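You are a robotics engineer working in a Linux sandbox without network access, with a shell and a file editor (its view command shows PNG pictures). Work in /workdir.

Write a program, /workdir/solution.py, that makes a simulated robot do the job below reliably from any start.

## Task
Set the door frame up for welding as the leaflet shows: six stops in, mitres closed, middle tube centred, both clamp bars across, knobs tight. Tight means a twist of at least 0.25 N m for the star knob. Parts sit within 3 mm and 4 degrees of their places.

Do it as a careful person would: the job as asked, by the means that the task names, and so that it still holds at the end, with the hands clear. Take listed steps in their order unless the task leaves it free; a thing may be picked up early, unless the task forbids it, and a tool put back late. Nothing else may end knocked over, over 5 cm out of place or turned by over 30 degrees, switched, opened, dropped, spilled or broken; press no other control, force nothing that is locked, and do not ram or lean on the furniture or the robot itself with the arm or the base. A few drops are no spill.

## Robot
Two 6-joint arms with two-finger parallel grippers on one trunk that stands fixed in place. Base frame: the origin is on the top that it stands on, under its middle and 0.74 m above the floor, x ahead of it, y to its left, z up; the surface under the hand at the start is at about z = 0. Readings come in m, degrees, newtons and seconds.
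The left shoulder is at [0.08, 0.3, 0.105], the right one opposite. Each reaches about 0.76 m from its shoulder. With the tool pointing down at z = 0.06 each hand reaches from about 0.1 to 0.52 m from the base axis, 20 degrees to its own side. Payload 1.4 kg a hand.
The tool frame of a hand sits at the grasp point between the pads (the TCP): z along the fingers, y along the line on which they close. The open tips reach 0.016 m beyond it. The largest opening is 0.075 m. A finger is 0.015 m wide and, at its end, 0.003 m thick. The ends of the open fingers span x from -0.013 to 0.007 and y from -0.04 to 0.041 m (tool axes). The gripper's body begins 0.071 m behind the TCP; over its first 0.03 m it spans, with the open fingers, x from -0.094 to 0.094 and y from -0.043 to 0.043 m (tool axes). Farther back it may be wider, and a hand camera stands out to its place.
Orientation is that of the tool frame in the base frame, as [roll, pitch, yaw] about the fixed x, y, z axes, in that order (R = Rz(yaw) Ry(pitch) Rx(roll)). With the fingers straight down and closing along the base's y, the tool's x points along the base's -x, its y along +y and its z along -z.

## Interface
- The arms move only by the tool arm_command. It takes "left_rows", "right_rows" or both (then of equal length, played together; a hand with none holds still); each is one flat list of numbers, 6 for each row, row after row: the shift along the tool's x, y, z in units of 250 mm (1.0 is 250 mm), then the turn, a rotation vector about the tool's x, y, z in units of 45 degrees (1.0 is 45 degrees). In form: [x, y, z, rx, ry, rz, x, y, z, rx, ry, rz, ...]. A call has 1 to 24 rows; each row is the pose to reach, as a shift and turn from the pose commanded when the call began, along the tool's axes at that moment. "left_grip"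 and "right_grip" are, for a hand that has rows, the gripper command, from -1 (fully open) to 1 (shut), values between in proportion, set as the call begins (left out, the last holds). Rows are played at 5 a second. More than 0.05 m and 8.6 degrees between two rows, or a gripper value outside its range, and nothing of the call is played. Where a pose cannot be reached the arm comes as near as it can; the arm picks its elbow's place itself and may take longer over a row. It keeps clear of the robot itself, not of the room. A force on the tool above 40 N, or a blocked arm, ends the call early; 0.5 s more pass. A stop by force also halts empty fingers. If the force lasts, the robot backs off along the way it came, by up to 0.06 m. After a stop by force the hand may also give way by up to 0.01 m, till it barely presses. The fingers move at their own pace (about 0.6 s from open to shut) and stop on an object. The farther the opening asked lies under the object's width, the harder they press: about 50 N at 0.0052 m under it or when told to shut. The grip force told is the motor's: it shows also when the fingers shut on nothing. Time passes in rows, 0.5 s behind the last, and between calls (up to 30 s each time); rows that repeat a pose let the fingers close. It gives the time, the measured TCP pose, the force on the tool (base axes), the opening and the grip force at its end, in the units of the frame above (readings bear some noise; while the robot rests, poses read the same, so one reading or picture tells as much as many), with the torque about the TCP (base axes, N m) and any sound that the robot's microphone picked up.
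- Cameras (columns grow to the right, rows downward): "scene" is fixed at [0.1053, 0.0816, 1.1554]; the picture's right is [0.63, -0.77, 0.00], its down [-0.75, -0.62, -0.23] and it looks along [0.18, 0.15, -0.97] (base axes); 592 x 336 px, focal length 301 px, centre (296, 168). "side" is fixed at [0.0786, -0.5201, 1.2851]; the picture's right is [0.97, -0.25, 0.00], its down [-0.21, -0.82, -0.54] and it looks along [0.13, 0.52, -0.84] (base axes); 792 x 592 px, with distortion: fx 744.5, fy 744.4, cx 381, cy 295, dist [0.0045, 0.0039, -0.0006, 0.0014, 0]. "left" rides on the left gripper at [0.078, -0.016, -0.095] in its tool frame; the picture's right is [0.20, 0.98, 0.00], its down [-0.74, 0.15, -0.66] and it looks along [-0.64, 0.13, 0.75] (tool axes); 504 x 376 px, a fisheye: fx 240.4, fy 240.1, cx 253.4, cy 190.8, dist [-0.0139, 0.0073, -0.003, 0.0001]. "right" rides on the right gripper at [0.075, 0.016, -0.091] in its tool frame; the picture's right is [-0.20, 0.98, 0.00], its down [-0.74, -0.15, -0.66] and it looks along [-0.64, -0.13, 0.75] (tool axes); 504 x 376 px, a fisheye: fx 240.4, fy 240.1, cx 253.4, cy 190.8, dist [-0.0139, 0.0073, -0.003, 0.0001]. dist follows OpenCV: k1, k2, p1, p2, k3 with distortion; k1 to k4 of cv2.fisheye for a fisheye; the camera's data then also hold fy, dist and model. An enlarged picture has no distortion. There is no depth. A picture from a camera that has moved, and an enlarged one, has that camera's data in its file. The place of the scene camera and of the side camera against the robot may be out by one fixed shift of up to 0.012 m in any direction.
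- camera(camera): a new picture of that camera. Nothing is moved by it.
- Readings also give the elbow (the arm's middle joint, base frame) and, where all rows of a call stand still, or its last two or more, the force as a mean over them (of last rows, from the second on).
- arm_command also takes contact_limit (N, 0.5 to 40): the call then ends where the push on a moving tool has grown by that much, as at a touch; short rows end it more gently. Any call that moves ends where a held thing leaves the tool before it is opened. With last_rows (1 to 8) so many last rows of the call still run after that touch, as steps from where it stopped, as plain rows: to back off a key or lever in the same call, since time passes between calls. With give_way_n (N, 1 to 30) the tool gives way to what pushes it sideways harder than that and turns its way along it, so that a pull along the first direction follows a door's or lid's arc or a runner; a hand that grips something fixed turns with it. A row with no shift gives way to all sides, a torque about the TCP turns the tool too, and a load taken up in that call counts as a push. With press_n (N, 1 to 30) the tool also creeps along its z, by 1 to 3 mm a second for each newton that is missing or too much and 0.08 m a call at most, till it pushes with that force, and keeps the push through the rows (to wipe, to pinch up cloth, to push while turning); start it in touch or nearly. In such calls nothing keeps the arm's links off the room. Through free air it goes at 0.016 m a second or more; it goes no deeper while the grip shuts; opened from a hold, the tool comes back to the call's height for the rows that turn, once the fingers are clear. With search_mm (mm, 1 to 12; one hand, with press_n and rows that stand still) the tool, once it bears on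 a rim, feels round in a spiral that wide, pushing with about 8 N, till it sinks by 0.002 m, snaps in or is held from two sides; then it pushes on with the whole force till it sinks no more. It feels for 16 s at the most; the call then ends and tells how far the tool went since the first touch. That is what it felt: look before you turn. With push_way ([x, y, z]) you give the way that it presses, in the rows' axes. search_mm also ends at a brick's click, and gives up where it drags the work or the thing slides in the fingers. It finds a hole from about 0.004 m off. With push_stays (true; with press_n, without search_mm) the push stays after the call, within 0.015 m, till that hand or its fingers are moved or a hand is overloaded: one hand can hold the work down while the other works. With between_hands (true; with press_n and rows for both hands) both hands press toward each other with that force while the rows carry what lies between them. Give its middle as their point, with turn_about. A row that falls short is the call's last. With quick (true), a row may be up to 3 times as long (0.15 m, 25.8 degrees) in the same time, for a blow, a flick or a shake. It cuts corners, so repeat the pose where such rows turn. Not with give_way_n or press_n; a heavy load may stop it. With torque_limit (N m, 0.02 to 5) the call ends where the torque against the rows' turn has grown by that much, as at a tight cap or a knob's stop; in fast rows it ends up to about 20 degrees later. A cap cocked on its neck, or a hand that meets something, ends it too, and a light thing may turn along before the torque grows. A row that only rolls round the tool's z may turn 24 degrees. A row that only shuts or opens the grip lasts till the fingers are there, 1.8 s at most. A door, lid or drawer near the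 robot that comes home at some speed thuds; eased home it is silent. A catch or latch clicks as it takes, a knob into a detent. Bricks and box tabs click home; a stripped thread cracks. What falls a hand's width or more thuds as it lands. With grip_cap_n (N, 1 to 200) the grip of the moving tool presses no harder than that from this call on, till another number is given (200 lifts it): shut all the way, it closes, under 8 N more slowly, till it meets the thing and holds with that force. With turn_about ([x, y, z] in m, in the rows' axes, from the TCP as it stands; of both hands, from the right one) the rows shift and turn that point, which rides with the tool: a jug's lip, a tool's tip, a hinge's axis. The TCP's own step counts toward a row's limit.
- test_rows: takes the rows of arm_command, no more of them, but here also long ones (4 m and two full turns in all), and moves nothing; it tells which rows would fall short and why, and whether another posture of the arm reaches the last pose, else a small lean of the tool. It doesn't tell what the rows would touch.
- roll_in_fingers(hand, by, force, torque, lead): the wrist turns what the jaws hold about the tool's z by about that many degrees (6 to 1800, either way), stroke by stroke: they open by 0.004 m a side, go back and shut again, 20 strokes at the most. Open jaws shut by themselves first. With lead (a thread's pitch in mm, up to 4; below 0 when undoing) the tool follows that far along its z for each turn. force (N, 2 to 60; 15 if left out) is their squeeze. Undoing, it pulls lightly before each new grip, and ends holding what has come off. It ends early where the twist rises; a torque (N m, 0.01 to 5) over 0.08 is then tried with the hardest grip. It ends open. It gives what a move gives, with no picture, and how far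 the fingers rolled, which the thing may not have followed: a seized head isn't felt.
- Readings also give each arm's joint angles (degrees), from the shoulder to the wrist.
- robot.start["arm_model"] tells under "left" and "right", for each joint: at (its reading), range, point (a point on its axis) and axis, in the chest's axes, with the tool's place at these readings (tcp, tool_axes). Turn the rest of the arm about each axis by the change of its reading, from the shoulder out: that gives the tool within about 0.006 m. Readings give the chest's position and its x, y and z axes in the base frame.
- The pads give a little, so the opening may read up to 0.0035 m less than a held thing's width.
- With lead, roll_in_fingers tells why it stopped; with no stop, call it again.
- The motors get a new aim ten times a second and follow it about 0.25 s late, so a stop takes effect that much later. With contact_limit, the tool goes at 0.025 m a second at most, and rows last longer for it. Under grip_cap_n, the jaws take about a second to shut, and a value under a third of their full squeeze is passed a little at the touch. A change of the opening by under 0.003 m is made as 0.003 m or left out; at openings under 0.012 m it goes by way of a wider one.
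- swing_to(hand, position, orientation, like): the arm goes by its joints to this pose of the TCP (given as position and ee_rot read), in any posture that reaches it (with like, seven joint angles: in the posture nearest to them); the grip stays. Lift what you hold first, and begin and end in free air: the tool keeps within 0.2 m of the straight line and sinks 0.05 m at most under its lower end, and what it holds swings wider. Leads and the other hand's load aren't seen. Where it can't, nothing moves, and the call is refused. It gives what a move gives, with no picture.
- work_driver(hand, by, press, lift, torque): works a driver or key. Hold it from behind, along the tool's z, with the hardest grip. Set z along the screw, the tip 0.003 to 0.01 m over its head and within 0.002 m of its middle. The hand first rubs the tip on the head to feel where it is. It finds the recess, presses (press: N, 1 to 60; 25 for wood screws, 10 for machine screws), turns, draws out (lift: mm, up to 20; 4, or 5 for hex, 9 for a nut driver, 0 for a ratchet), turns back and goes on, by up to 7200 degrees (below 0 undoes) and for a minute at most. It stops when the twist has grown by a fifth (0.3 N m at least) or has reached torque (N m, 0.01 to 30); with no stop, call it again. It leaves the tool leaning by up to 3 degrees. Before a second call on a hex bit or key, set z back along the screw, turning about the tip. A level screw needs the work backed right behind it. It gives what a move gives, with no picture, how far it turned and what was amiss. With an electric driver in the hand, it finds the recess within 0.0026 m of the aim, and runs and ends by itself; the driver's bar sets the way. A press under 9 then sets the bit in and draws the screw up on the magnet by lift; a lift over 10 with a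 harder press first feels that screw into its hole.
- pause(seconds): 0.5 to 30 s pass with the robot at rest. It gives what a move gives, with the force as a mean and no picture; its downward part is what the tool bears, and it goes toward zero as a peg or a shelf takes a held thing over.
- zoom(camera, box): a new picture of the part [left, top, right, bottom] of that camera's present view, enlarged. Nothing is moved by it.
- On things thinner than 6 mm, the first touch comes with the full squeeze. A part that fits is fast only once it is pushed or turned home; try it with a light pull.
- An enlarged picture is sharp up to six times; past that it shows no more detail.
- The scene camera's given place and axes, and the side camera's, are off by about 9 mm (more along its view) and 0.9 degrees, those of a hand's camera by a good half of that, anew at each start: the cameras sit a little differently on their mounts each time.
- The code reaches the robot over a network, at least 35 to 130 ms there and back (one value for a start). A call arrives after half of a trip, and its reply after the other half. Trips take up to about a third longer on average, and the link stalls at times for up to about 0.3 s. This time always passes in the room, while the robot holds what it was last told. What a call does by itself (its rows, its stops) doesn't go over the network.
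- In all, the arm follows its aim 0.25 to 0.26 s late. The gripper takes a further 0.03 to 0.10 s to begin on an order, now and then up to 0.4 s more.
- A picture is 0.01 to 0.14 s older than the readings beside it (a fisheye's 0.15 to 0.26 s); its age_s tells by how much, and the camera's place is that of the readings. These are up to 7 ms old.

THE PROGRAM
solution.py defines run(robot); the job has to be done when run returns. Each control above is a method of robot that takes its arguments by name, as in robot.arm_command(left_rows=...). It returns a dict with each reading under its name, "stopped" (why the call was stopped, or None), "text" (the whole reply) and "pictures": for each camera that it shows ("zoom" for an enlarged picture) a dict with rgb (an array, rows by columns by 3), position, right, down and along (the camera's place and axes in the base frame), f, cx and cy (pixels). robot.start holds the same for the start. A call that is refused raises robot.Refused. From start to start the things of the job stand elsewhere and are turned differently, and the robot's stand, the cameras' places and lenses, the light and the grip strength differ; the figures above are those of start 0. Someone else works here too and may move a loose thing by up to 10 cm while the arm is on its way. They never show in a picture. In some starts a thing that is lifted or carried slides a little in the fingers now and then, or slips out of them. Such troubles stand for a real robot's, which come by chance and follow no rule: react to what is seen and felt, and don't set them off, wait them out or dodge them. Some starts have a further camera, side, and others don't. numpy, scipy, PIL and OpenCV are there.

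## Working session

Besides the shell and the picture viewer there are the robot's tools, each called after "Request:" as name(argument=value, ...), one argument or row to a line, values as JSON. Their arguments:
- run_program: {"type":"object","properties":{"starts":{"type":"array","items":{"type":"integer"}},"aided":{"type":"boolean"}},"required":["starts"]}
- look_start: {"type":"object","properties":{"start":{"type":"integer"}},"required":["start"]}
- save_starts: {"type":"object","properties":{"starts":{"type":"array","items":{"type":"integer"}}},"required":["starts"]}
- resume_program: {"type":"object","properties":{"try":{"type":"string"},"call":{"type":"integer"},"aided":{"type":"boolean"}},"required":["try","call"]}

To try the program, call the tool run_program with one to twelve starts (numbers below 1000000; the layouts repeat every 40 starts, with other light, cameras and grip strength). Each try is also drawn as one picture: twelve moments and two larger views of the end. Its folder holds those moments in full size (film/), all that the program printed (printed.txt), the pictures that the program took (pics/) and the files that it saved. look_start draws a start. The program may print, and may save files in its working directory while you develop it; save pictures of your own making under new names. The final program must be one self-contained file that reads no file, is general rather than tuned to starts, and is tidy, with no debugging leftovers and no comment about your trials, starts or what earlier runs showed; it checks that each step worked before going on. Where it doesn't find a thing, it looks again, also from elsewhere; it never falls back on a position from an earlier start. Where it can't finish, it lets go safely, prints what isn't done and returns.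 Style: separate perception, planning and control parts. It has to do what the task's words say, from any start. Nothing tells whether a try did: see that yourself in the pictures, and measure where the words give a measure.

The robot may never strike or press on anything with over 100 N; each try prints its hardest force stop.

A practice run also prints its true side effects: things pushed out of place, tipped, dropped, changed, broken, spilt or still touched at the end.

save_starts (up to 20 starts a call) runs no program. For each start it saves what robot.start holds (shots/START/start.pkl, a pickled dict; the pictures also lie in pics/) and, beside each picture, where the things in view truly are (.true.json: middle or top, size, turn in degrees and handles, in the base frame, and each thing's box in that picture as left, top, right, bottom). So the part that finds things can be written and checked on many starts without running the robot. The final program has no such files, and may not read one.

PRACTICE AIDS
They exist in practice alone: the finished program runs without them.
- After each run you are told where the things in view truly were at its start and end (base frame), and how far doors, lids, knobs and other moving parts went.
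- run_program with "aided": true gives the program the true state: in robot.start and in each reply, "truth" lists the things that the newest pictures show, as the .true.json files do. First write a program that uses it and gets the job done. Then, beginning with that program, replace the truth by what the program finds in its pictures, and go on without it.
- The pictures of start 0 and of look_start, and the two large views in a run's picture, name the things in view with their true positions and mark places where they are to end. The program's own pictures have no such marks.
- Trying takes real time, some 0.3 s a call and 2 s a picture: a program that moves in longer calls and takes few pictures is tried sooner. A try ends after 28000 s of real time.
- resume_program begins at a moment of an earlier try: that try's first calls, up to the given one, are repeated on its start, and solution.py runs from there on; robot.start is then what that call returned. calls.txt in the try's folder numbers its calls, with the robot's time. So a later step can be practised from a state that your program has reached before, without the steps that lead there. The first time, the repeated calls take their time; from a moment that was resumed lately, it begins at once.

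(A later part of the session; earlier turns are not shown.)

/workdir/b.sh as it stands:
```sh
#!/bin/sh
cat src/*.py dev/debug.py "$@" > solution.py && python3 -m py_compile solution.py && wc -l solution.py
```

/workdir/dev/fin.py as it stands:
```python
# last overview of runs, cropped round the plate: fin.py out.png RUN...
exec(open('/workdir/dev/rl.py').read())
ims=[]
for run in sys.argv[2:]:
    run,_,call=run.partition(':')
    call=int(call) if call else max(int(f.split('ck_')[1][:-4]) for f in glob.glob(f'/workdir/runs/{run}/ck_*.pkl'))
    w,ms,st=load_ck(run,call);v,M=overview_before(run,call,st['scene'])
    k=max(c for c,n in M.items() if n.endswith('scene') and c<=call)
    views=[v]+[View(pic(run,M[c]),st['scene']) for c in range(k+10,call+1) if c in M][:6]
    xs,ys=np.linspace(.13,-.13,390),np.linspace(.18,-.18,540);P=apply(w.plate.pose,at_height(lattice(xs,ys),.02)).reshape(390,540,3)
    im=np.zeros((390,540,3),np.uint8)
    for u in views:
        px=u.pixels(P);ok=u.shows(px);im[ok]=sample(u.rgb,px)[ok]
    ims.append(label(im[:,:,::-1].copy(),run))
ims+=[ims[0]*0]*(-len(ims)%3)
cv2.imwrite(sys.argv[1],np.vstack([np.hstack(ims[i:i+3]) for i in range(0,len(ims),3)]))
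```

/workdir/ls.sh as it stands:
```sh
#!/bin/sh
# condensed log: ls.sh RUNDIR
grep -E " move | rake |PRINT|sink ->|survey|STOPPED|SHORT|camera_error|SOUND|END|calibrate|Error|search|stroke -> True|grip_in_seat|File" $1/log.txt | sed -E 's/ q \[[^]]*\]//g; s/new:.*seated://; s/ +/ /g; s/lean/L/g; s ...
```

View /workdir/tmp/fin43.png

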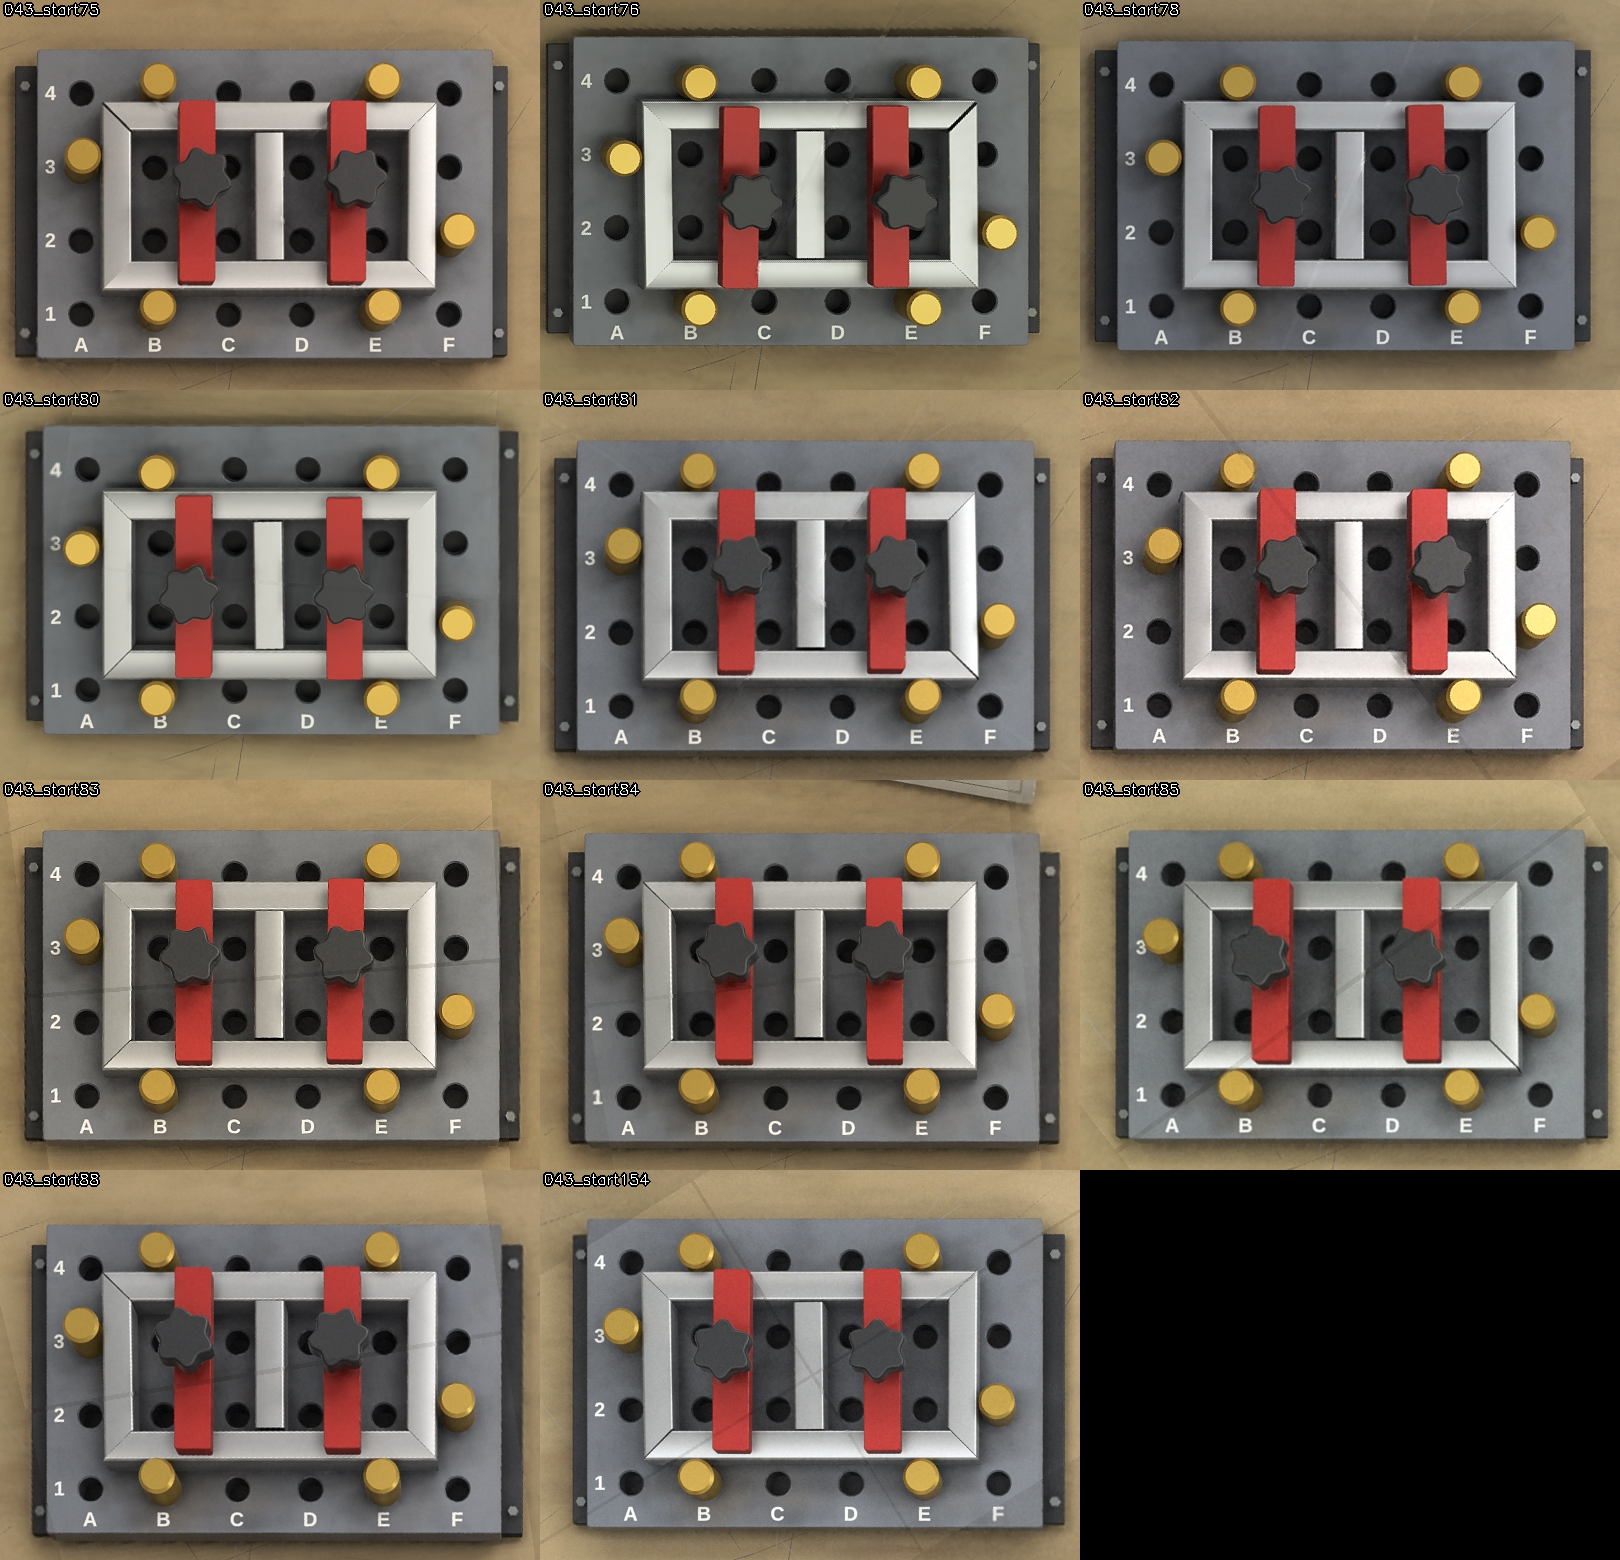

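```bash
cd /workdir; ./ls.sh runs/044_start86 200 | head -12; ./ls.sh runs/043_start76 240 | grep -n "survey\|move\|PRINT" | sed -n '14,40p'
```

```text
 1162 986 survey -> n=15 lon(-52.6 -0.8 -0.0|0.9) lon(53.2 -1.0 -0.2|1.1) sho(-0.7 -102.3 0.3|1.1) mid(-0.1 0.6 -1.4|1.4) sho(0.9 101.1 0.1|1.1)
 1162 986 move right clamp bar  [ 350. -208. 50.] L 0 ==> right clamp bar the left stud at [ 349. -208. 50.] L 0
 1215 1023 sink -> True
 1228 1042 survey -> n=15 lon(-52.6 -0.7 0.0|0.8) lon(53.2 -1.1 -0.2|1.2) sho(-0.7 -102.3 0.3|1.1) mid(-0.1 0.6 -1.4|1.4) sho(0.9 101.1 0.1|1.1) cla(-0.6 49.6 0.3|0.9)
 1228 1042 rake right clamp bar [ 610. -507. 18.] [ 514. -477. 18.]
 1264 1073 survey -> n=15 lon(-52.6 -0.8 0.0|0.9) lon(53.2 -1.0 -0.2|1.2) sho(-0.7 -102.3 0.3|1.1) mid(-0.1 0.6 -1.4|1.4) sho(0.9 101.1 0.1|1.1) cla(-0.6 49.6 0.3|0.9)
 1264 1073 move right clamp bar  [ 511. -478. 6.] L 0 ==> right clamp bar the right stud at [ 349. -308. 50.] L 0
 1302 1094 sink -> True
 1314 1113 survey -> n=15 lon(-52.6 -0.8 0.0|0.9) lon(53.1 -1.0 -0.2|1.1) sho(-0.7 -102.3 0.3|1.0) mid(-0.1 0.6 -1.4|1.3) sho(0.7 101.1 0.1|1.0) cla(-0.6 49.6 0.3|0.9) cla(0.7 -50.0 0.1|0.7)
 1314 1113 move right star knob  [ 350. -673. 14.] L 10 ==> right star knob the left stud at [ 349. -208. 71.] L 10
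 1347 1132 sink -> True
 1430 1163 STOPPED stopped in row 15 (right hand): the torque grew by the amount asked; the commanded pose is now the measured one
23: 507 377 move right long tube  [398. 85. 10.] L 20 ==> right long tube row 1 at [ 309. -246. 34.] L 20
25: 603 449 survey -> n=15 lon(-52.9 1.7 0.1|1.7)
26: 603 449 move right long tube  [ 309. -244. 34.] L 0 ==> right long tube row 1 at [ 309. -246. 34.] L 0
28: 669 506 survey -> n=15 lon(-53.0 0.6 0.3|0.8)
30: 669 515 move left long tube  [515. 169. 10.] L 0 ==> left long tube  [160. 60. 10.] L 0
31: 719 547 survey -> n=15 lon(-53.0 0.6 0.3|0.8)
32: 719 547 move right long tube  [162. 61. 10.] L 0 ==> right long tube row 4 at [ 415. -248. 34.] L 0
34: 818 623 survey -> n=15 lon(-53.0 0.6 0.3|0.8) lon(53.7 0.4 0.2|1.1)
36: 818 630 move right short tube  [332. 30. 10.] L 10 ==> right short tube column A at [ 363. -145. 34.] L 10
39: 923 719 survey -> n=15 lon(-52.9 -0.0 0.3|0.5) lon(53.7 0.2 0.1|1.0) sho(-1.2 102.4 0.8|1.8)
40: 923 719 move right short tube  [ 362. -144. 34.] L 10 ==> right short tube column A at [ 363. -145. 34.] L 10
42: 976 763 survey -> n=15 lon(-52.9 -0.4 0.3|0.6) lon(53.7 0.1 0.1|1.1) sho(-0.3 101.1 0.8|1.3)
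44: 976 779 move left short tube  [ 130. -115. 10.] L 0 ==> left short tube  [ 200. -100. 10.] L 0
45: 1031 814 survey -> n=15 lon(-52.9 -0.4 0.3|0.6) lon(53.7 0.0 0.1|1.1) sho(-0.3 101.1 0.8|1.3)
46: 1031 814 move right short tube  [201. -97. 10.] L 0 ==> right short tube column F at [ 360. -348. 34.] L 0
48: 1116 887 survey -> n=15 lon(-52.9 -0.5 0.3|0.7) lon(53.8 -0.5 0.2|1.4) sho(-0.5 101.1 0.9|1.3) sho(2.2 -102.2 -0.7|2.4)
49: 1116 887 move right short tube  [ 362. -349. 34.] L 0 ==> right short tube column F at [ 360. -348. 34.] L 0
51: 1152 920 survey -> n=15 lon(-52.9 -0.3 0.3|0.5) lon(53.7 1.0 0.1|1.4) sho(-0.5 101.1 0.9|1.3) sho(1.0 -102.8 0.4|1.8)
52: 1152 920 move right short tube  [ 361. -350. 34.] L 0 ==> right short tube column F at [ 360. -348. 34.] L 0
54: 1194 957 survey -> n=15 lon(-53.0 -0.6 0.2|0.7) lon(53.7 0.7 0.1|1.2) sho(-0.4 101.2 0.9|1.3) sho(-0.3 -103.1 0.3|1.6)
55: 1194 957 move right middle tube  [214. 145. 10.] L 10 ==> right middle tube the middle at [ 362. -247. 34.] L 10
57: 1275 1022 survey -> n=15 lon(-53.0 -0.6 0.2|0.7) lon(53.7 0.8 0.1|1.2) sho(-0.5 101.1 0.9|1.3) sho(-0.7 -103.1 0.4|1.8) mid(0.4 -0.6 -0.0|0.7)
58: 1275 1022 move right clamp bar  [ 503. -209. 6.] L 0 ==> right clamp bar the right stud at [ 361. -297. 50.] L 0
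60: 1331 1066 survey -> n=15 lon(-52.9 -0.6 0.2|0.8) lon(53.6 0.9 0.1|1.2) sho(-0.4 101.1 0.9|1.3) sho(-0.7 -103.1 0.5|1.8) mid(0.1 -0.6 -0.1|0.6) cla(-0.1 -50.1 0.2|0.3)
61: 1331 1066 move right clamp bar  [ 447. -585. 6.] L 10 ==> right clamp bar the left stud at [ 362. -197. 50.] L 10
63: 1391 1118 survey -> n=15 lon(-53.0 -0.6 0.2|0.7) lon(53.5 0.9 0.1|1.2) sho(-0.4 101.1 0.9|1.3) sho(-0.6 -103.1 0.4|1.8) mid(0.0 -0.6 -0.0|0.6) cla(-0.1 -50.1 0.2|0.3) cla(-1.0 49.1 -0.5|1.6)
64: 1391 1118 move right star knob  [ 489. -415. 14.] L 10 ==> right star knob the left stud at [ 362. -197. 71.] L 10
```

```bash
cd /workdir; ./b.sh
```

```text
2507 solution.py
```

Request:
run_program(
  starts=[42,43,44,89,90,91,92,93,94,95,96,97],
)

```text
start 42: the program ran to its end; ended at 2114 s after 1329 calls; force stops 0; side effects: none; picture: runs/045_start42/film.png
truly, at the start (base frame, m): round stop middle [0.218, -0.355, 0.021], turned 75.0 degrees; round stop middle [0.206, -0.288, 0.021], turned -35.0 degrees; round stop middle [0.088, -0.116, 0.021], turned -110.0 degrees; round stop middle [0.188, 0.065, 0.021], turned -74.0 degrees; round stop middle [0.154, 0.007, 0.021], turned 120.0 degrees; round stop middle [0.293, -0.423, 0.021], turned -80.0 degrees; long frame tube middle [0.45, 0.332, 0.01], turned 102.0 degrees; long frame tube middle [0.379, 0.3, 0.01], turned -89.0 degrees; short frame tube middle [0.258, 0.228, 0.01], turned -150.0 degrees; short frame tube middle [0.211, 0.502, 0.01], turned 26.0 degrees; middle tube middle [0.178, 0.333, 0.01], turned -48.0 degrees; clamp bar middle [0.586, -0.292, 0.006], turned 44.0 degrees; clamp bar middle [0.456, -0.247, 0.006], turned 21.0 degrees; star knob middle [0.489, -0.456, 0.015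], turned -61.0 degrees; star knob middle [0.464, -0.347, 0.015], turned 171.0 degrees; door frame leaflet middle [0.67, 0.034, 0.133], turned -87.0 degrees
truly, at the end (base frame, m): round stop middle [0.425, -0.075, 0.03], turned -44.0 degrees; round stop middle [0.325, -0.125, 0.03], turned 11.0 degrees; round stop middle [0.375, 0.125, 0.03], turned -95.0 degrees; round stop middle [0.275, 0.075, 0.03], turned -119.0 degrees; round stop middle [0.275, -0.075, 0.03], turned 59.0 degrees; round stop middle [0.425, 0.075, 0.03], turned 146.0 degrees; long frame tube middle [0.403, 0.0, 0.034], turned 90.0 degrees; long frame tube middle [0.297, 0.001, 0.034], turned -90.0 degrees; short frame tube middle [0.35, 0.103, 0.034], turned -180.0 degrees; short frame tube middle [0.35, -0.102, 0.034], turned 0.0 degrees; middle tube middle [0.35, -0.001, 0.034], turned 0.0 degrees; clamp bar middle [0.35, 0.05, 0.05], turned 90.0 degrees; clamp bar middle [0.35, -0.05, 0.05], turned -90.0 degrees; star knob middle [0.35, 0.05, 0.07], turned 158.0 degrees; star knob middle [0.35, -0.05, 0.07], turned 97.0 degrees
The door frame is set up.

start 43: the program ran to its end; ended at 2257 s after 1497 calls; force stops 0; side effects: none; picture: runs/045_start43/film.png
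truly, at the start (base frame, m): round stop middle [0.474, -0.397, 0.021], turned -45.0 degrees; round stop middle [0.407, -0.573, 0.021], turned -84.0 degrees; round stop middle [0.124, -0.399, 0.021], turned 157.0 degrees; round stop middle [0.159, -0.155, 0.021], turned -177.0 degrees; round stop middle [0.21, -0.309, 0.021], turned 3.0 degrees; round stop middle [0.397, -0.406, 0.021], turned 174.0 degrees; long frame tube middle [0.557, 0.166, 0.01], turned -69.0 degrees; long frame tube middle [0.418, 0.15, 0.01], turned 70.0 degrees; short frame tube middle [0.321, 0.145, 0.01], turned -98.0 degrees; short frame tube middle [0.151, 0.132, 0.01], turned -110.0 degrees; middle tube middle [0.24, 0.047, 0.01], turned -160.0 degrees; clamp bar middle [0.504, -0.253, 0.006], turned 157.0 degrees; clamp bar middle [0.564, -0.478, 0.006], turned 81.0 degrees; star knob middle [0.247, -0.57, 0.015], turned 25.0 degrees; star knob middle [0.458, -0.642, 0.015], turned 56.0 degrees
truly, at the end (base frame, m): round stop middle [0.325, -0.275, 0.03], turned -1.0 degrees; round stop middle [0.375, -0.025, 0.03], turned -10.0 degrees; round stop middle [0.425, -0.075, 0.03], turned -69.0 degrees; round stop middle [0.275, -0.075, 0.03], turned -176.0 degrees; round stop middle [0.275, -0.225, 0.03], turned -42.0 degrees; round stop middle [0.425, -0.225, 0.03], turned -112.0 degrees; long frame tube middle [0.403, -0.15, 0.034], turned 90.0 degrees; long frame tube middle [0.297, -0.15, 0.034], turned -90.0 degrees; short frame tube middle [0.35, -0.252, 0.034], turned 0.0 degrees; short frame tube middle [0.35, -0.048, 0.034], turned 179.0 degrees; middle tube middle [0.351, -0.15, 0.034], turned -179.0 degrees; clamp bar middle [0.35, -0.1, 0.05], turned 90.0 degrees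; clamp bar middle [0.35, -0.199, 0.05], turned 90.0 degrees; star knob middle [0.35, -0.2, 0.07], turned -142.0 degrees; star knob middle [0.35, -0.1, 0.07], turned 103.0 degrees
Looking again: the long tube does not show in the fingers as it should.
The door frame is set up.

start 44: the program ran to its end; ended at 2151 s after 1383 calls; force stops 0; side effects: none; picture: runs/045_start44/film.png
truly, at the start (base frame, m): round stop middle [0.172, -0.084, 0.021], turned 127.0 degrees; round stop middle [0.213, -0.029, 0.021], turned 98.0 degrees; round stop middle [0.12, -0.076, 0.021], turned -158.0 degrees; round stop middle [0.12, 0.101, 0.021], turned -88.0 degrees; round stop middle [0.191, 0.201, 0.021], turned 158.0 degrees; round stop middle [0.502, -0.127, 0.021], turned -100.0 degrees; long frame tube middle [0.448, 0.577, 0.01], turned 86.0 degrees; long frame tube middle [0.39, 0.56, 0.01], turned -90.0 degrees; short frame tube middle [0.336, 0.529, 0.01], turned -87.0 degrees; short frame tube middle [0.103, 0.508, 0.01], turned -105.0 degrees; middle tube middle [0.311, 0.703, 0.01], turned 170.0 degrees; clamp bar middle [0.588, -0.078, 0.006], turned 17.0 degrees; clamp bar middle [0.464, -0.054, 0.006], turned -88.0 degrees; star knob middle [0.332, -0.126, 0.015], turned -35.0 degrees; star knob middle [0.415, 0.02, 0.015], turned -38.0 degrees; door frame leaflet middle [0.615, 0.29, 0.133], turned -100.0 degrees
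truly, at the end (base frame, m): round stop middle [0.275, 0.325, 0.03], turned -55.0 degrees; round stop middle [0.425, 0.175, 0.03], turned 53.0 degrees; round stop middle [0.325, 0.125, 0.03], turned -25.0 degrees; round stop middle [0.425, 0.325, 0.03], turned -14.0 degrees; round stop middle [0.275, 0.175, 0.03], turned 156.0 degrees; round stop middle [0.375, 0.375, 0.03], turned -55.0 degrees; long frame tube middle [0.297, 0.251, 0.034], turned -90.0 degrees; long frame tube middle [0.403, 0.25, 0.034], turned 90.0 degrees; short frame tube middle [0.35, 0.352, 0.034], turned 180.0 degrees; short frame tube middle [0.35, 0.148, 0.034], turned 0.0 degrees; middle tube middle [0.351, 0.25, 0.034], turned 0.0 degrees; clamp bar middle [0.349, 0.2, 0.05], turned 90.0 degrees; clamp bar middle [0.349, 0.3, 0.05], turned -90.0 degrees; star knob middle [0.35, 0.2, 0.07], turned 39.0 degrees; star knob middle [0.35, 0.3, 0.07], turned -78.0 degrees
Looking again: a star knob is not where it was seen.
The door frame is set up.

start 89: the program ran to its end; ended at 2217 s after 1510 calls; force stops 0; side effects: none; picture: runs/045_start89/film.png
truly, at the start (base frame, m): round stop middle [0.274, -0.344, 0.012], turned 178.0 degrees; round stop middle [0.368, -0.617, 0.021], turned 35.0 degrees; round stop middle [0.428, -0.394, 0.021], turned -128.0 degrees; round stop middle [0.202, -0.462, 0.021], turned -144.0 degrees; round stop middle [0.219, -0.208, 0.021], turned 92.0 degrees; round stop middle [0.132, -0.188, 0.021], turned -140.0 degrees; long frame tube middle [0.55, 0.2, 0.01], turned 156.0 degrees; long frame tube middle [0.373, 0.165, 0.01], turned -88.0 degrees; short frame tube middle [0.316, 0.103, 0.01], turned -96.0 degrees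; short frame tube middle [0.249, 0.33, 0.01], turned -114.0 degrees; middle tube middle [0.156, -0.043, 0.01], turned -47.0 degrees; clamp bar middle [0.613, -0.461, 0.006], turned -29.0 degrees; clamp bar middle [0.513, -0.428, 0.006], turned 25.0 degrees; star knob middle [0.169, -0.544, 0.015], turned -154.0 degrees; star knob middle [0.415, -0.459, 0.015], turned 52.0 degrees
truly, at the end (base frame, m): round stop middle [0.425, -0.075, 0.03], turned 39.0 degrees; round stop middle [0.375, -0.025, 0.03], turned -25.0 degrees; round stop middle [0.425, -0.225, 0.03], turned -100.0 degrees; round stop middle [0.275, -0.225, 0.03], turned -145.0 degrees; round stop middle [0.275, -0.075, 0.03], turned 92.0 degrees; round stop middle [0.325, -0.275, 0.03], turned -138.0 degrees; long frame tube middle [0.403, -0.15, 0.034], turned 90.0 degrees; long frame tube middle [0.297, -0.15, 0.034], turned -90.0 degrees; short frame tube middle [0.35, -0.049, 0.034], turned -179.0 degrees; short frame tube middle [0.351, -0.252, 0.034], turned 0.0 degrees; middle tube middle [0.351, -0.151, 0.034], turned 0.0 degrees; clamp bar middle [0.351, -0.2, 0.05], turned 90.0 degrees; clamp bar middle [0.35, -0.101, 0.05], turned 90.0 degrees; star knob middle [0.35, -0.1, 0.07], turned -22.0 degrees; star knob middle [0.35, -0.2, 0.07], turned 36.0 degrees
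The door frame is set up.

start 90: the program ran to its end; ended at 2228 s after 1749 calls; force stops 0; side effects: none; picture: runs/045_start90/film.png
truly, at the start (base frame, m): round stop middle [0.131, -0.066, 0.021], turned -51.0 degrees; round stop middle [0.136, 0.215, 0.021], turned 13.0 degrees; round stop middle [0.081, 0.157, 0.021], turned 99.0 degrees; round stop middle [0.215, -0.045, 0.021], turned 5.0 degrees; round stop middle [0.264, -0.152, 0.012], turned 1.0 degrees; round stop middle [0.555, -0.117, 0.021], turned 126.0 degrees; long frame tube middle [0.565, 0.523, 0.01], turned 147.0 degrees; long frame tube middle [0.398, 0.561, 0.01], turned -91.0 degrees; short frame tube middle [0.334, 0.512, 0.01], turned -85.0 degrees; short frame tube middle [0.139, 0.448, 0.01], turned 102.0 degrees; middle tube middle [0.379, 0.738, 0.01], turned 148.0 degrees; clamp bar middle [0.473, 0.081, 0.006], turned 172.0 degrees; clamp bar middle [0.541, -0.04, 0.006], turned -89.0 degrees; star knob middle [0.271, 0.059, 0.015], turned -14.0 degrees; star knob middle [0.418, -0.122, 0.015], turned -120.0 degrees; door frame leaflet middle [0.609, 0.225, 0.133], turned -91.0 degrees
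truly, at the end (base frame, m): round stop middle [0.275, 0.325, 0.03], turned 84.0 degrees; round stop middle [0.425, 0.325, 0.03], turned 103.0 degrees; round stop middle [0.425, 0.175, 0.03], turned 161.0 degrees; round stop middle [0.275, 0.175, 0.03], turned -36.0 degrees; round stop middle [0.375, 0.375, 0.03], turned 152.0 degrees; round stop middle [0.325, 0.125, 0.03], turned 126.0 degrees; long frame tube middle [0.297, 0.25, 0.034], turned -90.0 degrees; long frame tube middle [0.403, 0.25, 0.034], turned 90.0 degrees; short frame tube middle [0.351, 0.352, 0.034], turned -180.0 degrees; short frame tube middle [0.35, 0.148, 0.034], turned 0.0 degrees; middle tube middle [0.35, 0.251, 0.034], turned 0.0 degrees; clamp bar middle [0.35, 0.3, 0.05], turned -90.0 degrees; clamp bar middle [0.35, 0.2, 0.05], turned -90.0 degrees; star knob middle [0.35, 0.2, 0.07], turned 77.0 degrees; star knob middle [0.35, 0.3, 0.07], turned 135.0 degrees
Looking again: stopped in row 6 (left hand): the held thing left the tool; the commanded pose is now the measured one.
Looking again: a star knob has slid too far in the fingers.
The door frame is set up.

start 91: the program ran to its end; ended at 2234 s after 1838 calls; force stops 0; side effects: none; picture: runs/045_start91/film.png
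truly, at the start (base frame, m): round stop middle [0.11, 0.108, 0.021], turned -25.0 degrees; round stop middle [0.233, -0.044, 0.021], turned -121.0 degrees; round stop middle [0.188, -0.215, 0.021], turned 81.0 degrees; round stop middle [0.07, -0.064, 0.021], turned -152.0 degrees; round stop middle [0.146, 0.242, 0.021], turned -34.0 degrees; round stop middle [0.258, -0.275, 0.021], turned 111.0 degrees; long frame tube middle [0.471, 0.478, 0.01], turned -72.0 degrees; long frame tube middle [0.377, 0.482, 0.01], turned -93.0 degrees; short frame tube middle [0.329, 0.41, 0.01], turned -92.0 degrees; short frame tube middle [0.172, 0.433, 0.01], turned 119.0 degrees; middle tube middle [0.181, 0.567, 0.01], turned -52.0 degrees; clamp bar middle [0.451, -0.195, 0.006], turned 37.0 degrees; clamp bar middle [0.611, -0.19, 0.006], turned -124.0 degrees; star knob middle [0.234, -0.159, 0.015], turned -145.0 degrees; star knob middle [0.496, 0.01, 0.015], turned -148.0 degrees; door frame leaflet middle [0.662, 0.12, 0.133], turned -89.0 degrees
truly, at the end (base frame, m): round stop middle [0.275, 0.075, 0.03], turned -28.0 degrees; round stop middle [0.275, 0.225, 0.03], turned -122.0 degrees; round stop middle [0.325, 0.025, 0.03], turned 39.0 degrees; round stop middle [0.425, 0.225, 0.03], turned -153.0 degrees; round stop middle [0.375, 0.275, 0.03], turned 56.0 degrees; round stop middle [0.425, 0.075, 0.03], turned -10.0 degrees; long frame tube middle [0.403, 0.15, 0.034], turned 90.0 degrees; long frame tube middle [0.297, 0.15, 0.034], turned -90.0 degrees; short frame tube middle [0.35, 0.048, 0.034], turned -1.0 degrees; short frame tube middle [0.35, 0.252, 0.034], turned -179.0 degrees; middle tube middle [0.351, 0.15, 0.034], turned 0.0 degrees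; clamp bar middle [0.351, 0.1, 0.05], turned 90.0 degrees; clamp bar middle [0.35, 0.2, 0.05], turned -90.0 degrees; star knob middle [0.35, 0.1, 0.07], turned 52.0 degrees; star knob middle [0.35, 0.2, 0.07], turned 149.0 degrees
Looking again: a long tube has slid too far in the fingers.
Looking again: stopped in row 6 (left hand): the held thing left the tool; the commanded pose is now the measured one.
Looking again: stopped in row 6 (right hand): the held thing left the tool; the commanded pose is now the measured one.
The door frame is set up.

start 92: the program ran to its end; ended at 2550 s after 1761 calls; force stops 0; side effects: none; picture: runs/045_start92/film.png
truly, at the start (base frame, m): round stop middle [0.297, -0.251, 0.021], turned 163.0 degrees; round stop middle [0.18, -0.129, 0.021], turned 132.0 degrees; round stop middle [0.214, 0.008, 0.021], turned 92.0 degrees; round stop middle [0.134, -0.192, 0.012], turned -62.0 degrees; round stop middle [0.195, -0.262, 0.021], turned -92.0 degrees; round stop middle [0.143, -0.373, 0.021], turned 157.0 degrees; long frame tube middle [0.516, 0.24, 0.01], turned 82.0 degrees; long frame tube middle [0.43, 0.263, 0.01], turned -104.0 degrees; short frame tube middle [0.32, 0.207, 0.01], turned -78.0 degrees; short frame tube middle [0.198, 0.215, 0.01], turned -27.0 degrees; middle tube middle [0.178, -0.065, 0.01], turned 162.0 degrees; clamp bar middle [0.518, -0.272, 0.006], turned -98.0 degrees; clamp bar middle [0.486, -0.368, 0.006], turned 138.0 degrees; star knob middle [0.263, -0.434, 0.015], turned -61.0 degrees; star knob middle [0.5, -0.202, 0.015], turned 46.0 degrees; door frame leaflet middle [0.666, 0.01, 0.133], turned -88.0 degrees
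truly, at the end (base frame, m): round stop middle [0.425, -0.125, 0.03], turned -124.0 degrees; round stop middle [0.275, -0.125, 0.03], turned 87.0 degrees; round stop middle [0.275, 0.025, 0.03], turned 61.0 degrees; round stop middle [0.375, 0.075, 0.03], turned 110.0 degrees; round stop middle [0.325, -0.175, 0.03], turned -61.0 degrees; round stop middle [0.425, 0.025, 0.03], turned 172.0 degrees; long frame tube middle [0.403, -0.05, 0.034], turned 90.0 degrees; long frame tube middle [0.297, -0.049, 0.034], turned -90.0 degrees; short frame tube middle [0.35, 0.051, 0.034], turned 180.0 degrees; short frame tube middle [0.35, -0.152, 0.034], turned 0.0 degrees; middle tube middle [0.349, -0.049, 0.034], turned 179.0 degrees; clamp bar middle [0.349, 0.0, 0.05], turned -90.0 degrees; clamp bar middle [0.35, -0.101, 0.05], turned 90.0 degrees; star knob middle [0.35, 0.0, 0.07], turned -122.0 degrees; star knob middle [0.35, -0.1, 0.07], turned 29.0 degrees
The door frame is set up.

start 93: the program ran to its end; ended at 2337 s after 1603 calls; force stops 0; side effects: none; picture: runs/045_start93/film.png
truly, at the start (base frame, m): round stop middle [0.184, 0.092, 0.021], turned 131.0 degrees; round stop middle [0.385, -0.043, 0.021], turned 132.0 degrees; round stop middle [0.236, -0.163, 0.012], turned 173.0 degrees; round stop middle [0.093, 0.074, 0.021], turned -45.0 degrees; round stop middle [0.339, -0.161, 0.021], turned 150.0 degrees; round stop middle [0.46, 0.027, 0.021], turned 120.0 degrees; long frame tube middle [0.527, 0.625, 0.01], turned -126.0 degrees; long frame tube middle [0.403, 0.57, 0.01], turned -97.0 degrees; short frame tube middle [0.298, 0.502, 0.01], turned -100.0 degrees; short frame tube middle [0.149,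 0.466, 0.01], turned 168.0 degrees; middle tube middle [0.171, 0.644, 0.01], turned 122.0 degrees; clamp bar middle [0.57, -0.056, 0.006], turned -141.0 degrees; clamp bar middle [0.508, 0.201, 0.006], turned 176.0 degrees; star knob middle [0.471, -0.068, 0.015], turned 108.0 degrees; star knob middle [0.409, -0.26, 0.015], turned -124.0 degrees; door frame leaflet middle [0.646, 0.252, 0.133], turned -90.0 degrees
truly, at the end (base frame, m): round stop middle [0.275, 0.325, 0.03], turned -25.0 degrees; round stop middle [0.275, 0.175, 0.03], turned 28.0 degrees; round stop middle [0.375, 0.375, 0.03], turned 78.0 degrees; round stop middle [0.425, 0.325, 0.03], turned 63.0 degrees; round stop middle [0.325, 0.125, 0.03], turned -120.0 degrees; round stop middle [0.425, 0.175, 0.03], turned -74.0 degrees; long frame tube middle [0.297, 0.249, 0.034], turned -90.0 degrees; long frame tube middle [0.403, 0.25, 0.034], turned 90.0 degrees; short frame tube middle [0.35, 0.351, 0.034], turned -179.0 degrees; short frame tube middle [0.35, 0.148, 0.034], turned 0.0 degrees; middle tube middle [0.349, 0.25, 0.034], turned 0.0 degrees; clamp bar middle [0.349, 0.2, 0.05], turned -90.0 degrees; clamp bar middle [0.35, 0.299, 0.05], turned 90.0 degrees; star knob middle [0.35, 0.2, 0.07], turned 98.0 degrees; star knob middle [0.35, 0.3, 0.07], turned 142.0 degrees
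Looking again: stopped in row 6 (left hand): the held thing left the tool; the commanded pose is now the measured one.
Looking again: stopped in row 7 (left hand): the held thing left the tool; the commanded pose is now the measured one.
The door frame is set up.

start 94: the program ran to its end; ended at 2066 s after 1422 calls; force stops 0; side effects: none; picture: runs/045_start94/film.png
truly, at the start (base frame, m): round stop middle [0.133, -0.505, 0.021], turned 157.0 degrees; round stop middle [0.184, -0.418, 0.021], turned 148.0 degrees; round stop middle [0.217, -0.282, 0.021], turned 151.0 degrees; round stop middle [0.122, -0.452, 0.021], turned -152.0 degrees; round stop middle [0.201, -0.516, 0.021], turned -97.0 degrees; round stop middle [0.131, -0.213, 0.021], turned 90.0 degrees; long frame tube middle [0.423, 0.291, 0.01], turned 89.0 degrees; long frame tube middle [0.358, 0.215, 0.01], turned -80.0 degrees; short frame tube middle [0.246, 0.18, 0.01], turned -102.0 degrees; short frame tube middle [0.151, 0.139, 0.01], turned 95.0 degrees; middle tube middle [0.204, 0.311, 0.01], turned 135.0 degrees; clamp bar middle [0.469, 0.006, 0.006], turned -177.0 degrees; clamp bar middle [0.474, -0.32, 0.006], turned -105.0 degrees; star knob middle [0.373, -0.475, 0.015], turned -31.0 degrees; star knob middle [0.483, -0.483, 0.015], turned 101.0 degrees; door frame leaflet middle [0.614, -0.001, 0.133], turned -88.0 degrees
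truly, at the end (base frame, m): round stop middle [0.325, 0.025, 0.03], turned -53.0 degrees; round stop middle [0.375, -0.175, 0.03], turned 132.0 degrees; round stop middle [0.225, -0.175, 0.03], turned -164.0 degrees; round stop middle [0.225, -0.025, 0.03], turned -48.0 degrees; round stop middle [0.375, -0.025, 0.03], turned 37.0 degrees; round stop middle [0.275, -0.225, 0.03], turned 150.0 degrees; long frame tube middle [0.353, -0.1, 0.034], turned 90.0 degrees; long frame tube middle [0.247, -0.1, 0.034], turned -90.0 degrees; short frame tube middle [0.3, 0.002, 0.034], turned -180.0 degrees; short frame tube middle [0.301, -0.202, 0.034], turned -1.0 degrees; middle tube middle [0.3, -0.1, 0.034], turned 0.0 degrees; clamp bar middle [0.299, -0.15, 0.05], turned 90.0 degrees; clamp bar middle [0.3, -0.05, 0.05], turned -90.0 degrees; star knob middle [0.3, -0.15, 0.07], turned 32.0 degrees; star knob middle [0.3, -0.05, 0.07], turned -58.0 degrees
Looking again: stopped in row 5 (right hand): the held thing left the tool; the commanded pose is now the measured one.
The door frame is set up.

start 95: the program ran to its end; ended at 2065 s after 1358 calls; force stops 0; side effects: none; picture: runs/045_start95/film.png
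truly, at the start (base frame, m): round stop middle [0.337, -0.156, 0.021], turned 75.0 degrees; round stop middle [0.111, -0.098, 0.021], turned 131.0 degrees; round stop middle [0.159, -0.183, 0.021], turned -38.0 degrees; round stop middle [0.23, -0.07, 0.021], turned -18.0 degrees; round stop middle [0.17, -0.37, 0.021], turned -96.0 degrees; round stop middle [0.469, -0.361, 0.021], turned -127.0 degrees; long frame tube middle [0.614, 0.285, 0.01], turned -9.0 degrees; long frame tube middle [0.409, 0.405, 0.01], turned -77.0 degrees; short frame tube middle [0.287, 0.266, 0.01], turned 163.0 degrees; short frame tube middle [0.317, 0.462, 0.01], turned 120.0 degrees; middle tube middle [0.177, 0.236, 0.01], turned -88.0 degrees; clamp bar middle [0.442, -0.166, 0.006], turned -96.0 degrees; clamp bar middle [0.444, -0.253, 0.006], turned -51.0 degrees; star knob middle [0.528, 0.05, 0.015], turned 179.0 degrees; star knob middle [0.411, -0.384, 0.015], turned 117.0 degrees; door frame leaflet middle [0.674, 0.001, 0.133], turned -92.0 degrees
truly, at the end (base frame, m): round stop middle [0.325, -0.075, 0.03], turned 29.0 degrees; round stop middle [0.275, 0.125, 0.03], turned 130.0 degrees; round stop middle [0.425, -0.025, 0.03], turned 126.0 degrees; round stop middle [0.275, -0.025, 0.03], turned -17.0 degrees; round stop middle [0.375, 0.175, 0.03], turned -91.0 degrees; round stop middle [0.425, 0.125, 0.03], turned -145.0 degrees; long frame tube middle [0.403, 0.05, 0.034], turned 90.0 degrees; long frame tube middle [0.297, 0.05, 0.034], turned -90.0 degrees; short frame tube middle [0.35, 0.153, 0.034], turned -180.0 degrees; short frame tube middle [0.35, -0.052, 0.034], turned 0.0 degrees; middle tube middle [0.35, 0.049, 0.034], turned 1.0 degrees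; clamp bar middle [0.35, -0.001, 0.05], turned -90.0 degrees; clamp bar middle [0.349, 0.1, 0.05], turned -90.0 degrees; star knob middle [0.35, 0.1, 0.07], turned -171.0 degrees; star knob middle [0.35, 0.0, 0.07], turned 45.0 degrees
Looking again: a long tube is not where it was seen.
The door frame is set up.

start 96: the program ran to its end; ended at 2105 s after 1380 calls; force stops 0; side effects: none; picture: runs/045_start96/film.png
truly, at the start (base frame, m): round stop middle [0.136, -0.089, 0.021], turned 131.0 degrees; round stop middle [0.19, 0.092, 0.021], turned -80.0 degrees; round stop middle [0.207, -0.165, 0.021], turned -20.0 degrees; round stop middle [0.376, -0.072, 0.021], turned -2.0 degrees; round stop middle [0.158, -0.146, 0.021], turned -79.0 degrees; round stop middle [0.153, 0.008, 0.021], turned -112.0 degrees; long frame tube middle [0.475, 0.372, 0.01], turned 100.0 degrees; long frame tube middle [0.368, 0.502, 0.01], turned -89.0 degrees; short frame tube middle [0.302, 0.411, 0.01], turned -87.0 degrees; short frame tube middle [0.177, 0.445, 0.01], turned -82.0 degrees; middle tube middle [0.262, 0.548, 0.01], turned 43.0 degrees; clamp bar middle [0.514, 0.098, 0.006], turned 14.0 degrees; clamp bar middle [0.378, -0.215, 0.006], turned -20.0 degrees; star knob middle [0.475, -0.173, 0.015], turned 123.0 degrees; star knob middle [0.589, -0.138, 0.015], turned 155.0 degrees; door frame leaflet middle [0.667, 0.131, 0.133], turned -90.0 degrees
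truly, at the end (base frame, m): round stop middle [0.425, 0.225, 0.03], turned 175.0 degrees; round stop middle [0.275, 0.225, 0.03], turned -124.0 degrees; round stop middle [0.325, 0.025, 0.03], turned 131.0 degrees; round stop middle [0.275, 0.075, 0.03], turned -122.0 degrees; round stop middle [0.425, 0.075, 0.03], turned -19.0 degrees; round stop middle [0.375, 0.275, 0.03], turned 97.0 degrees; long frame tube middle [0.403, 0.15, 0.034], turned 90.0 degrees; long frame tube middle [0.297, 0.15, 0.034], turned -90.0 degrees; short frame tube middle [0.351, 0.049, 0.034], turned -1.0 degrees; short frame tube middle [0.351, 0.252, 0.034], turned -180.0 degrees; middle tube middle [0.351, 0.15, 0.034], turned 0.0 degrees; clamp bar middle [0.35, 0.199, 0.05], turned 90.0 degrees; clamp bar middle [0.35, 0.1, 0.05], turned 90.0 degrees; star knob middle [0.35, 0.2, 0.07], turned 38.0 degrees; star knob middle [0.35, 0.1, 0.07], turned -48.0 degrees
Looking again: stopped in row 11 (left hand): the held thing left the tool; the commanded pose is now the measured one.
The door frame is set up.

start 97: the program ran to its end; ended at 2534 s after 1777 calls; force stops 0; side effects: none; picture: runs/045_start97/film.png
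truly, at the start (base frame, m): round stop middle [0.127, 0.043, 0.021], turned 4.0 degrees; round stop middle [0.163, 0.102, 0.021], turned 58.0 degrees; round stop middle [0.134, -0.019, 0.021], turned -23.0 degrees; round stop middle [0.114, -0.106, 0.021], turned 150.0 degrees; round stop middle [0.065, -0.152, 0.021], turned 14.0 degrees; round stop middle [0.353, -0.067, 0.012], turned -179.0 degrees; long frame tube middle [0.499, 0.554, 0.01], turned -104.0 degrees; long frame tube middle [0.419, 0.457, 0.01], turned -86.0 degrees; short frame tube middle [0.344, 0.449, 0.01], turned -86.0 degrees; short frame tube middle [0.217, 0.623, 0.01], turned 37.0 degrees; middle tube middle [0.243, 0.373, 0.01], turned 69.0 degrees; clamp bar middle [0.55, -0.137, 0.006], turned 16.0 degrees; clamp bar middle [0.501, 0.223, 0.006], turned 28.0 degrees; star knob middle [0.463, -0.058, 0.015], turned -109.0 degrees; star knob middle [0.428, -0.132, 0.015], turned -62.0 degrees; door frame leaflet middle [0.663, 0.207, 0.133], turned -90.0 degrees
truly, at the end (base frame, m): round stop middle [0.275, 0.075, 0.03], turned -11.0 degrees; round stop middle [0.275, 0.225, 0.03], turned 11.0 degrees; round stop middle [0.325, 0.025, 0.03], turned -54.0 degrees; round stop middle [0.425, 0.225, 0.03], turned -167.0 degrees; round stop middle [0.375, 0.275, 0.03], turned 87.0 degrees; round stop middle [0.425, 0.075, 0.03], turned 31.0 degrees; long frame tube middle [0.296, 0.149, 0.034], turned -90.0 degrees; long frame tube middle [0.403, 0.15, 0.034], turned 90.0 degrees; short frame tube middle [0.35, 0.048, 0.034], turned 0.0 degrees; short frame tube middle [0.35, 0.252, 0.034], turned -179.0 degrees; middle tube middle [0.35, 0.15, 0.034], turned 0.0 degrees;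 clamp bar middle [0.35, 0.099, 0.05], turned -90.0 degrees; clamp bar middle [0.35, 0.199, 0.05], turned 90.0 degrees; star knob middle [0.35, 0.1, 0.07], turned 64.0 degrees; star knob middle [0.35, 0.2, 0.07], turned -96.0 degrees
Looking again: a stop has slid too far in the fingers.
Looking again: a stop is not where it was seen.
The door frame is set up.
```

```bash
cd /workdir; python3 dev/fin.py tmp/fin45.png $(cd runs; ls -d 045_*); for d in runs/045_*; do echo -n "$d: "; grep "stroke -> True" $d/log.txt | awk '{printf "%s ", $9}'; echo -n " strokes: "; grep -c "stroke ->" $d/log.txt; done; grep -h SOUND runs/045_*/log.txt | cut -c12- | sort | uniq -c
```

```text
runs/045_start42: 0.84 0.63  strokes: 38
runs/045_start43: 0.86 0.91  strokes: 38
runs/045_start44: 0.79 0.65  strokes: 38
runs/045_start89: 0.81 0.89  strokes: 38
runs/045_start90: 0.74 0.77  strokes: 38
runs/045_start91: 0.54 0.86  strokes: 38
runs/045_start92: 0.52 0.89  strokes: 39
runs/045_start93: 0.68 0.66  strokes: 38
runs/045_start94: 0.81 1.02  strokes: 38
runs/045_start95: 0.95 0.79  strokes: 38
runs/045_start96: 0.82 0.72  strokes: 38
runs/045_start97: 0.63 1.03  strokes: 39
```

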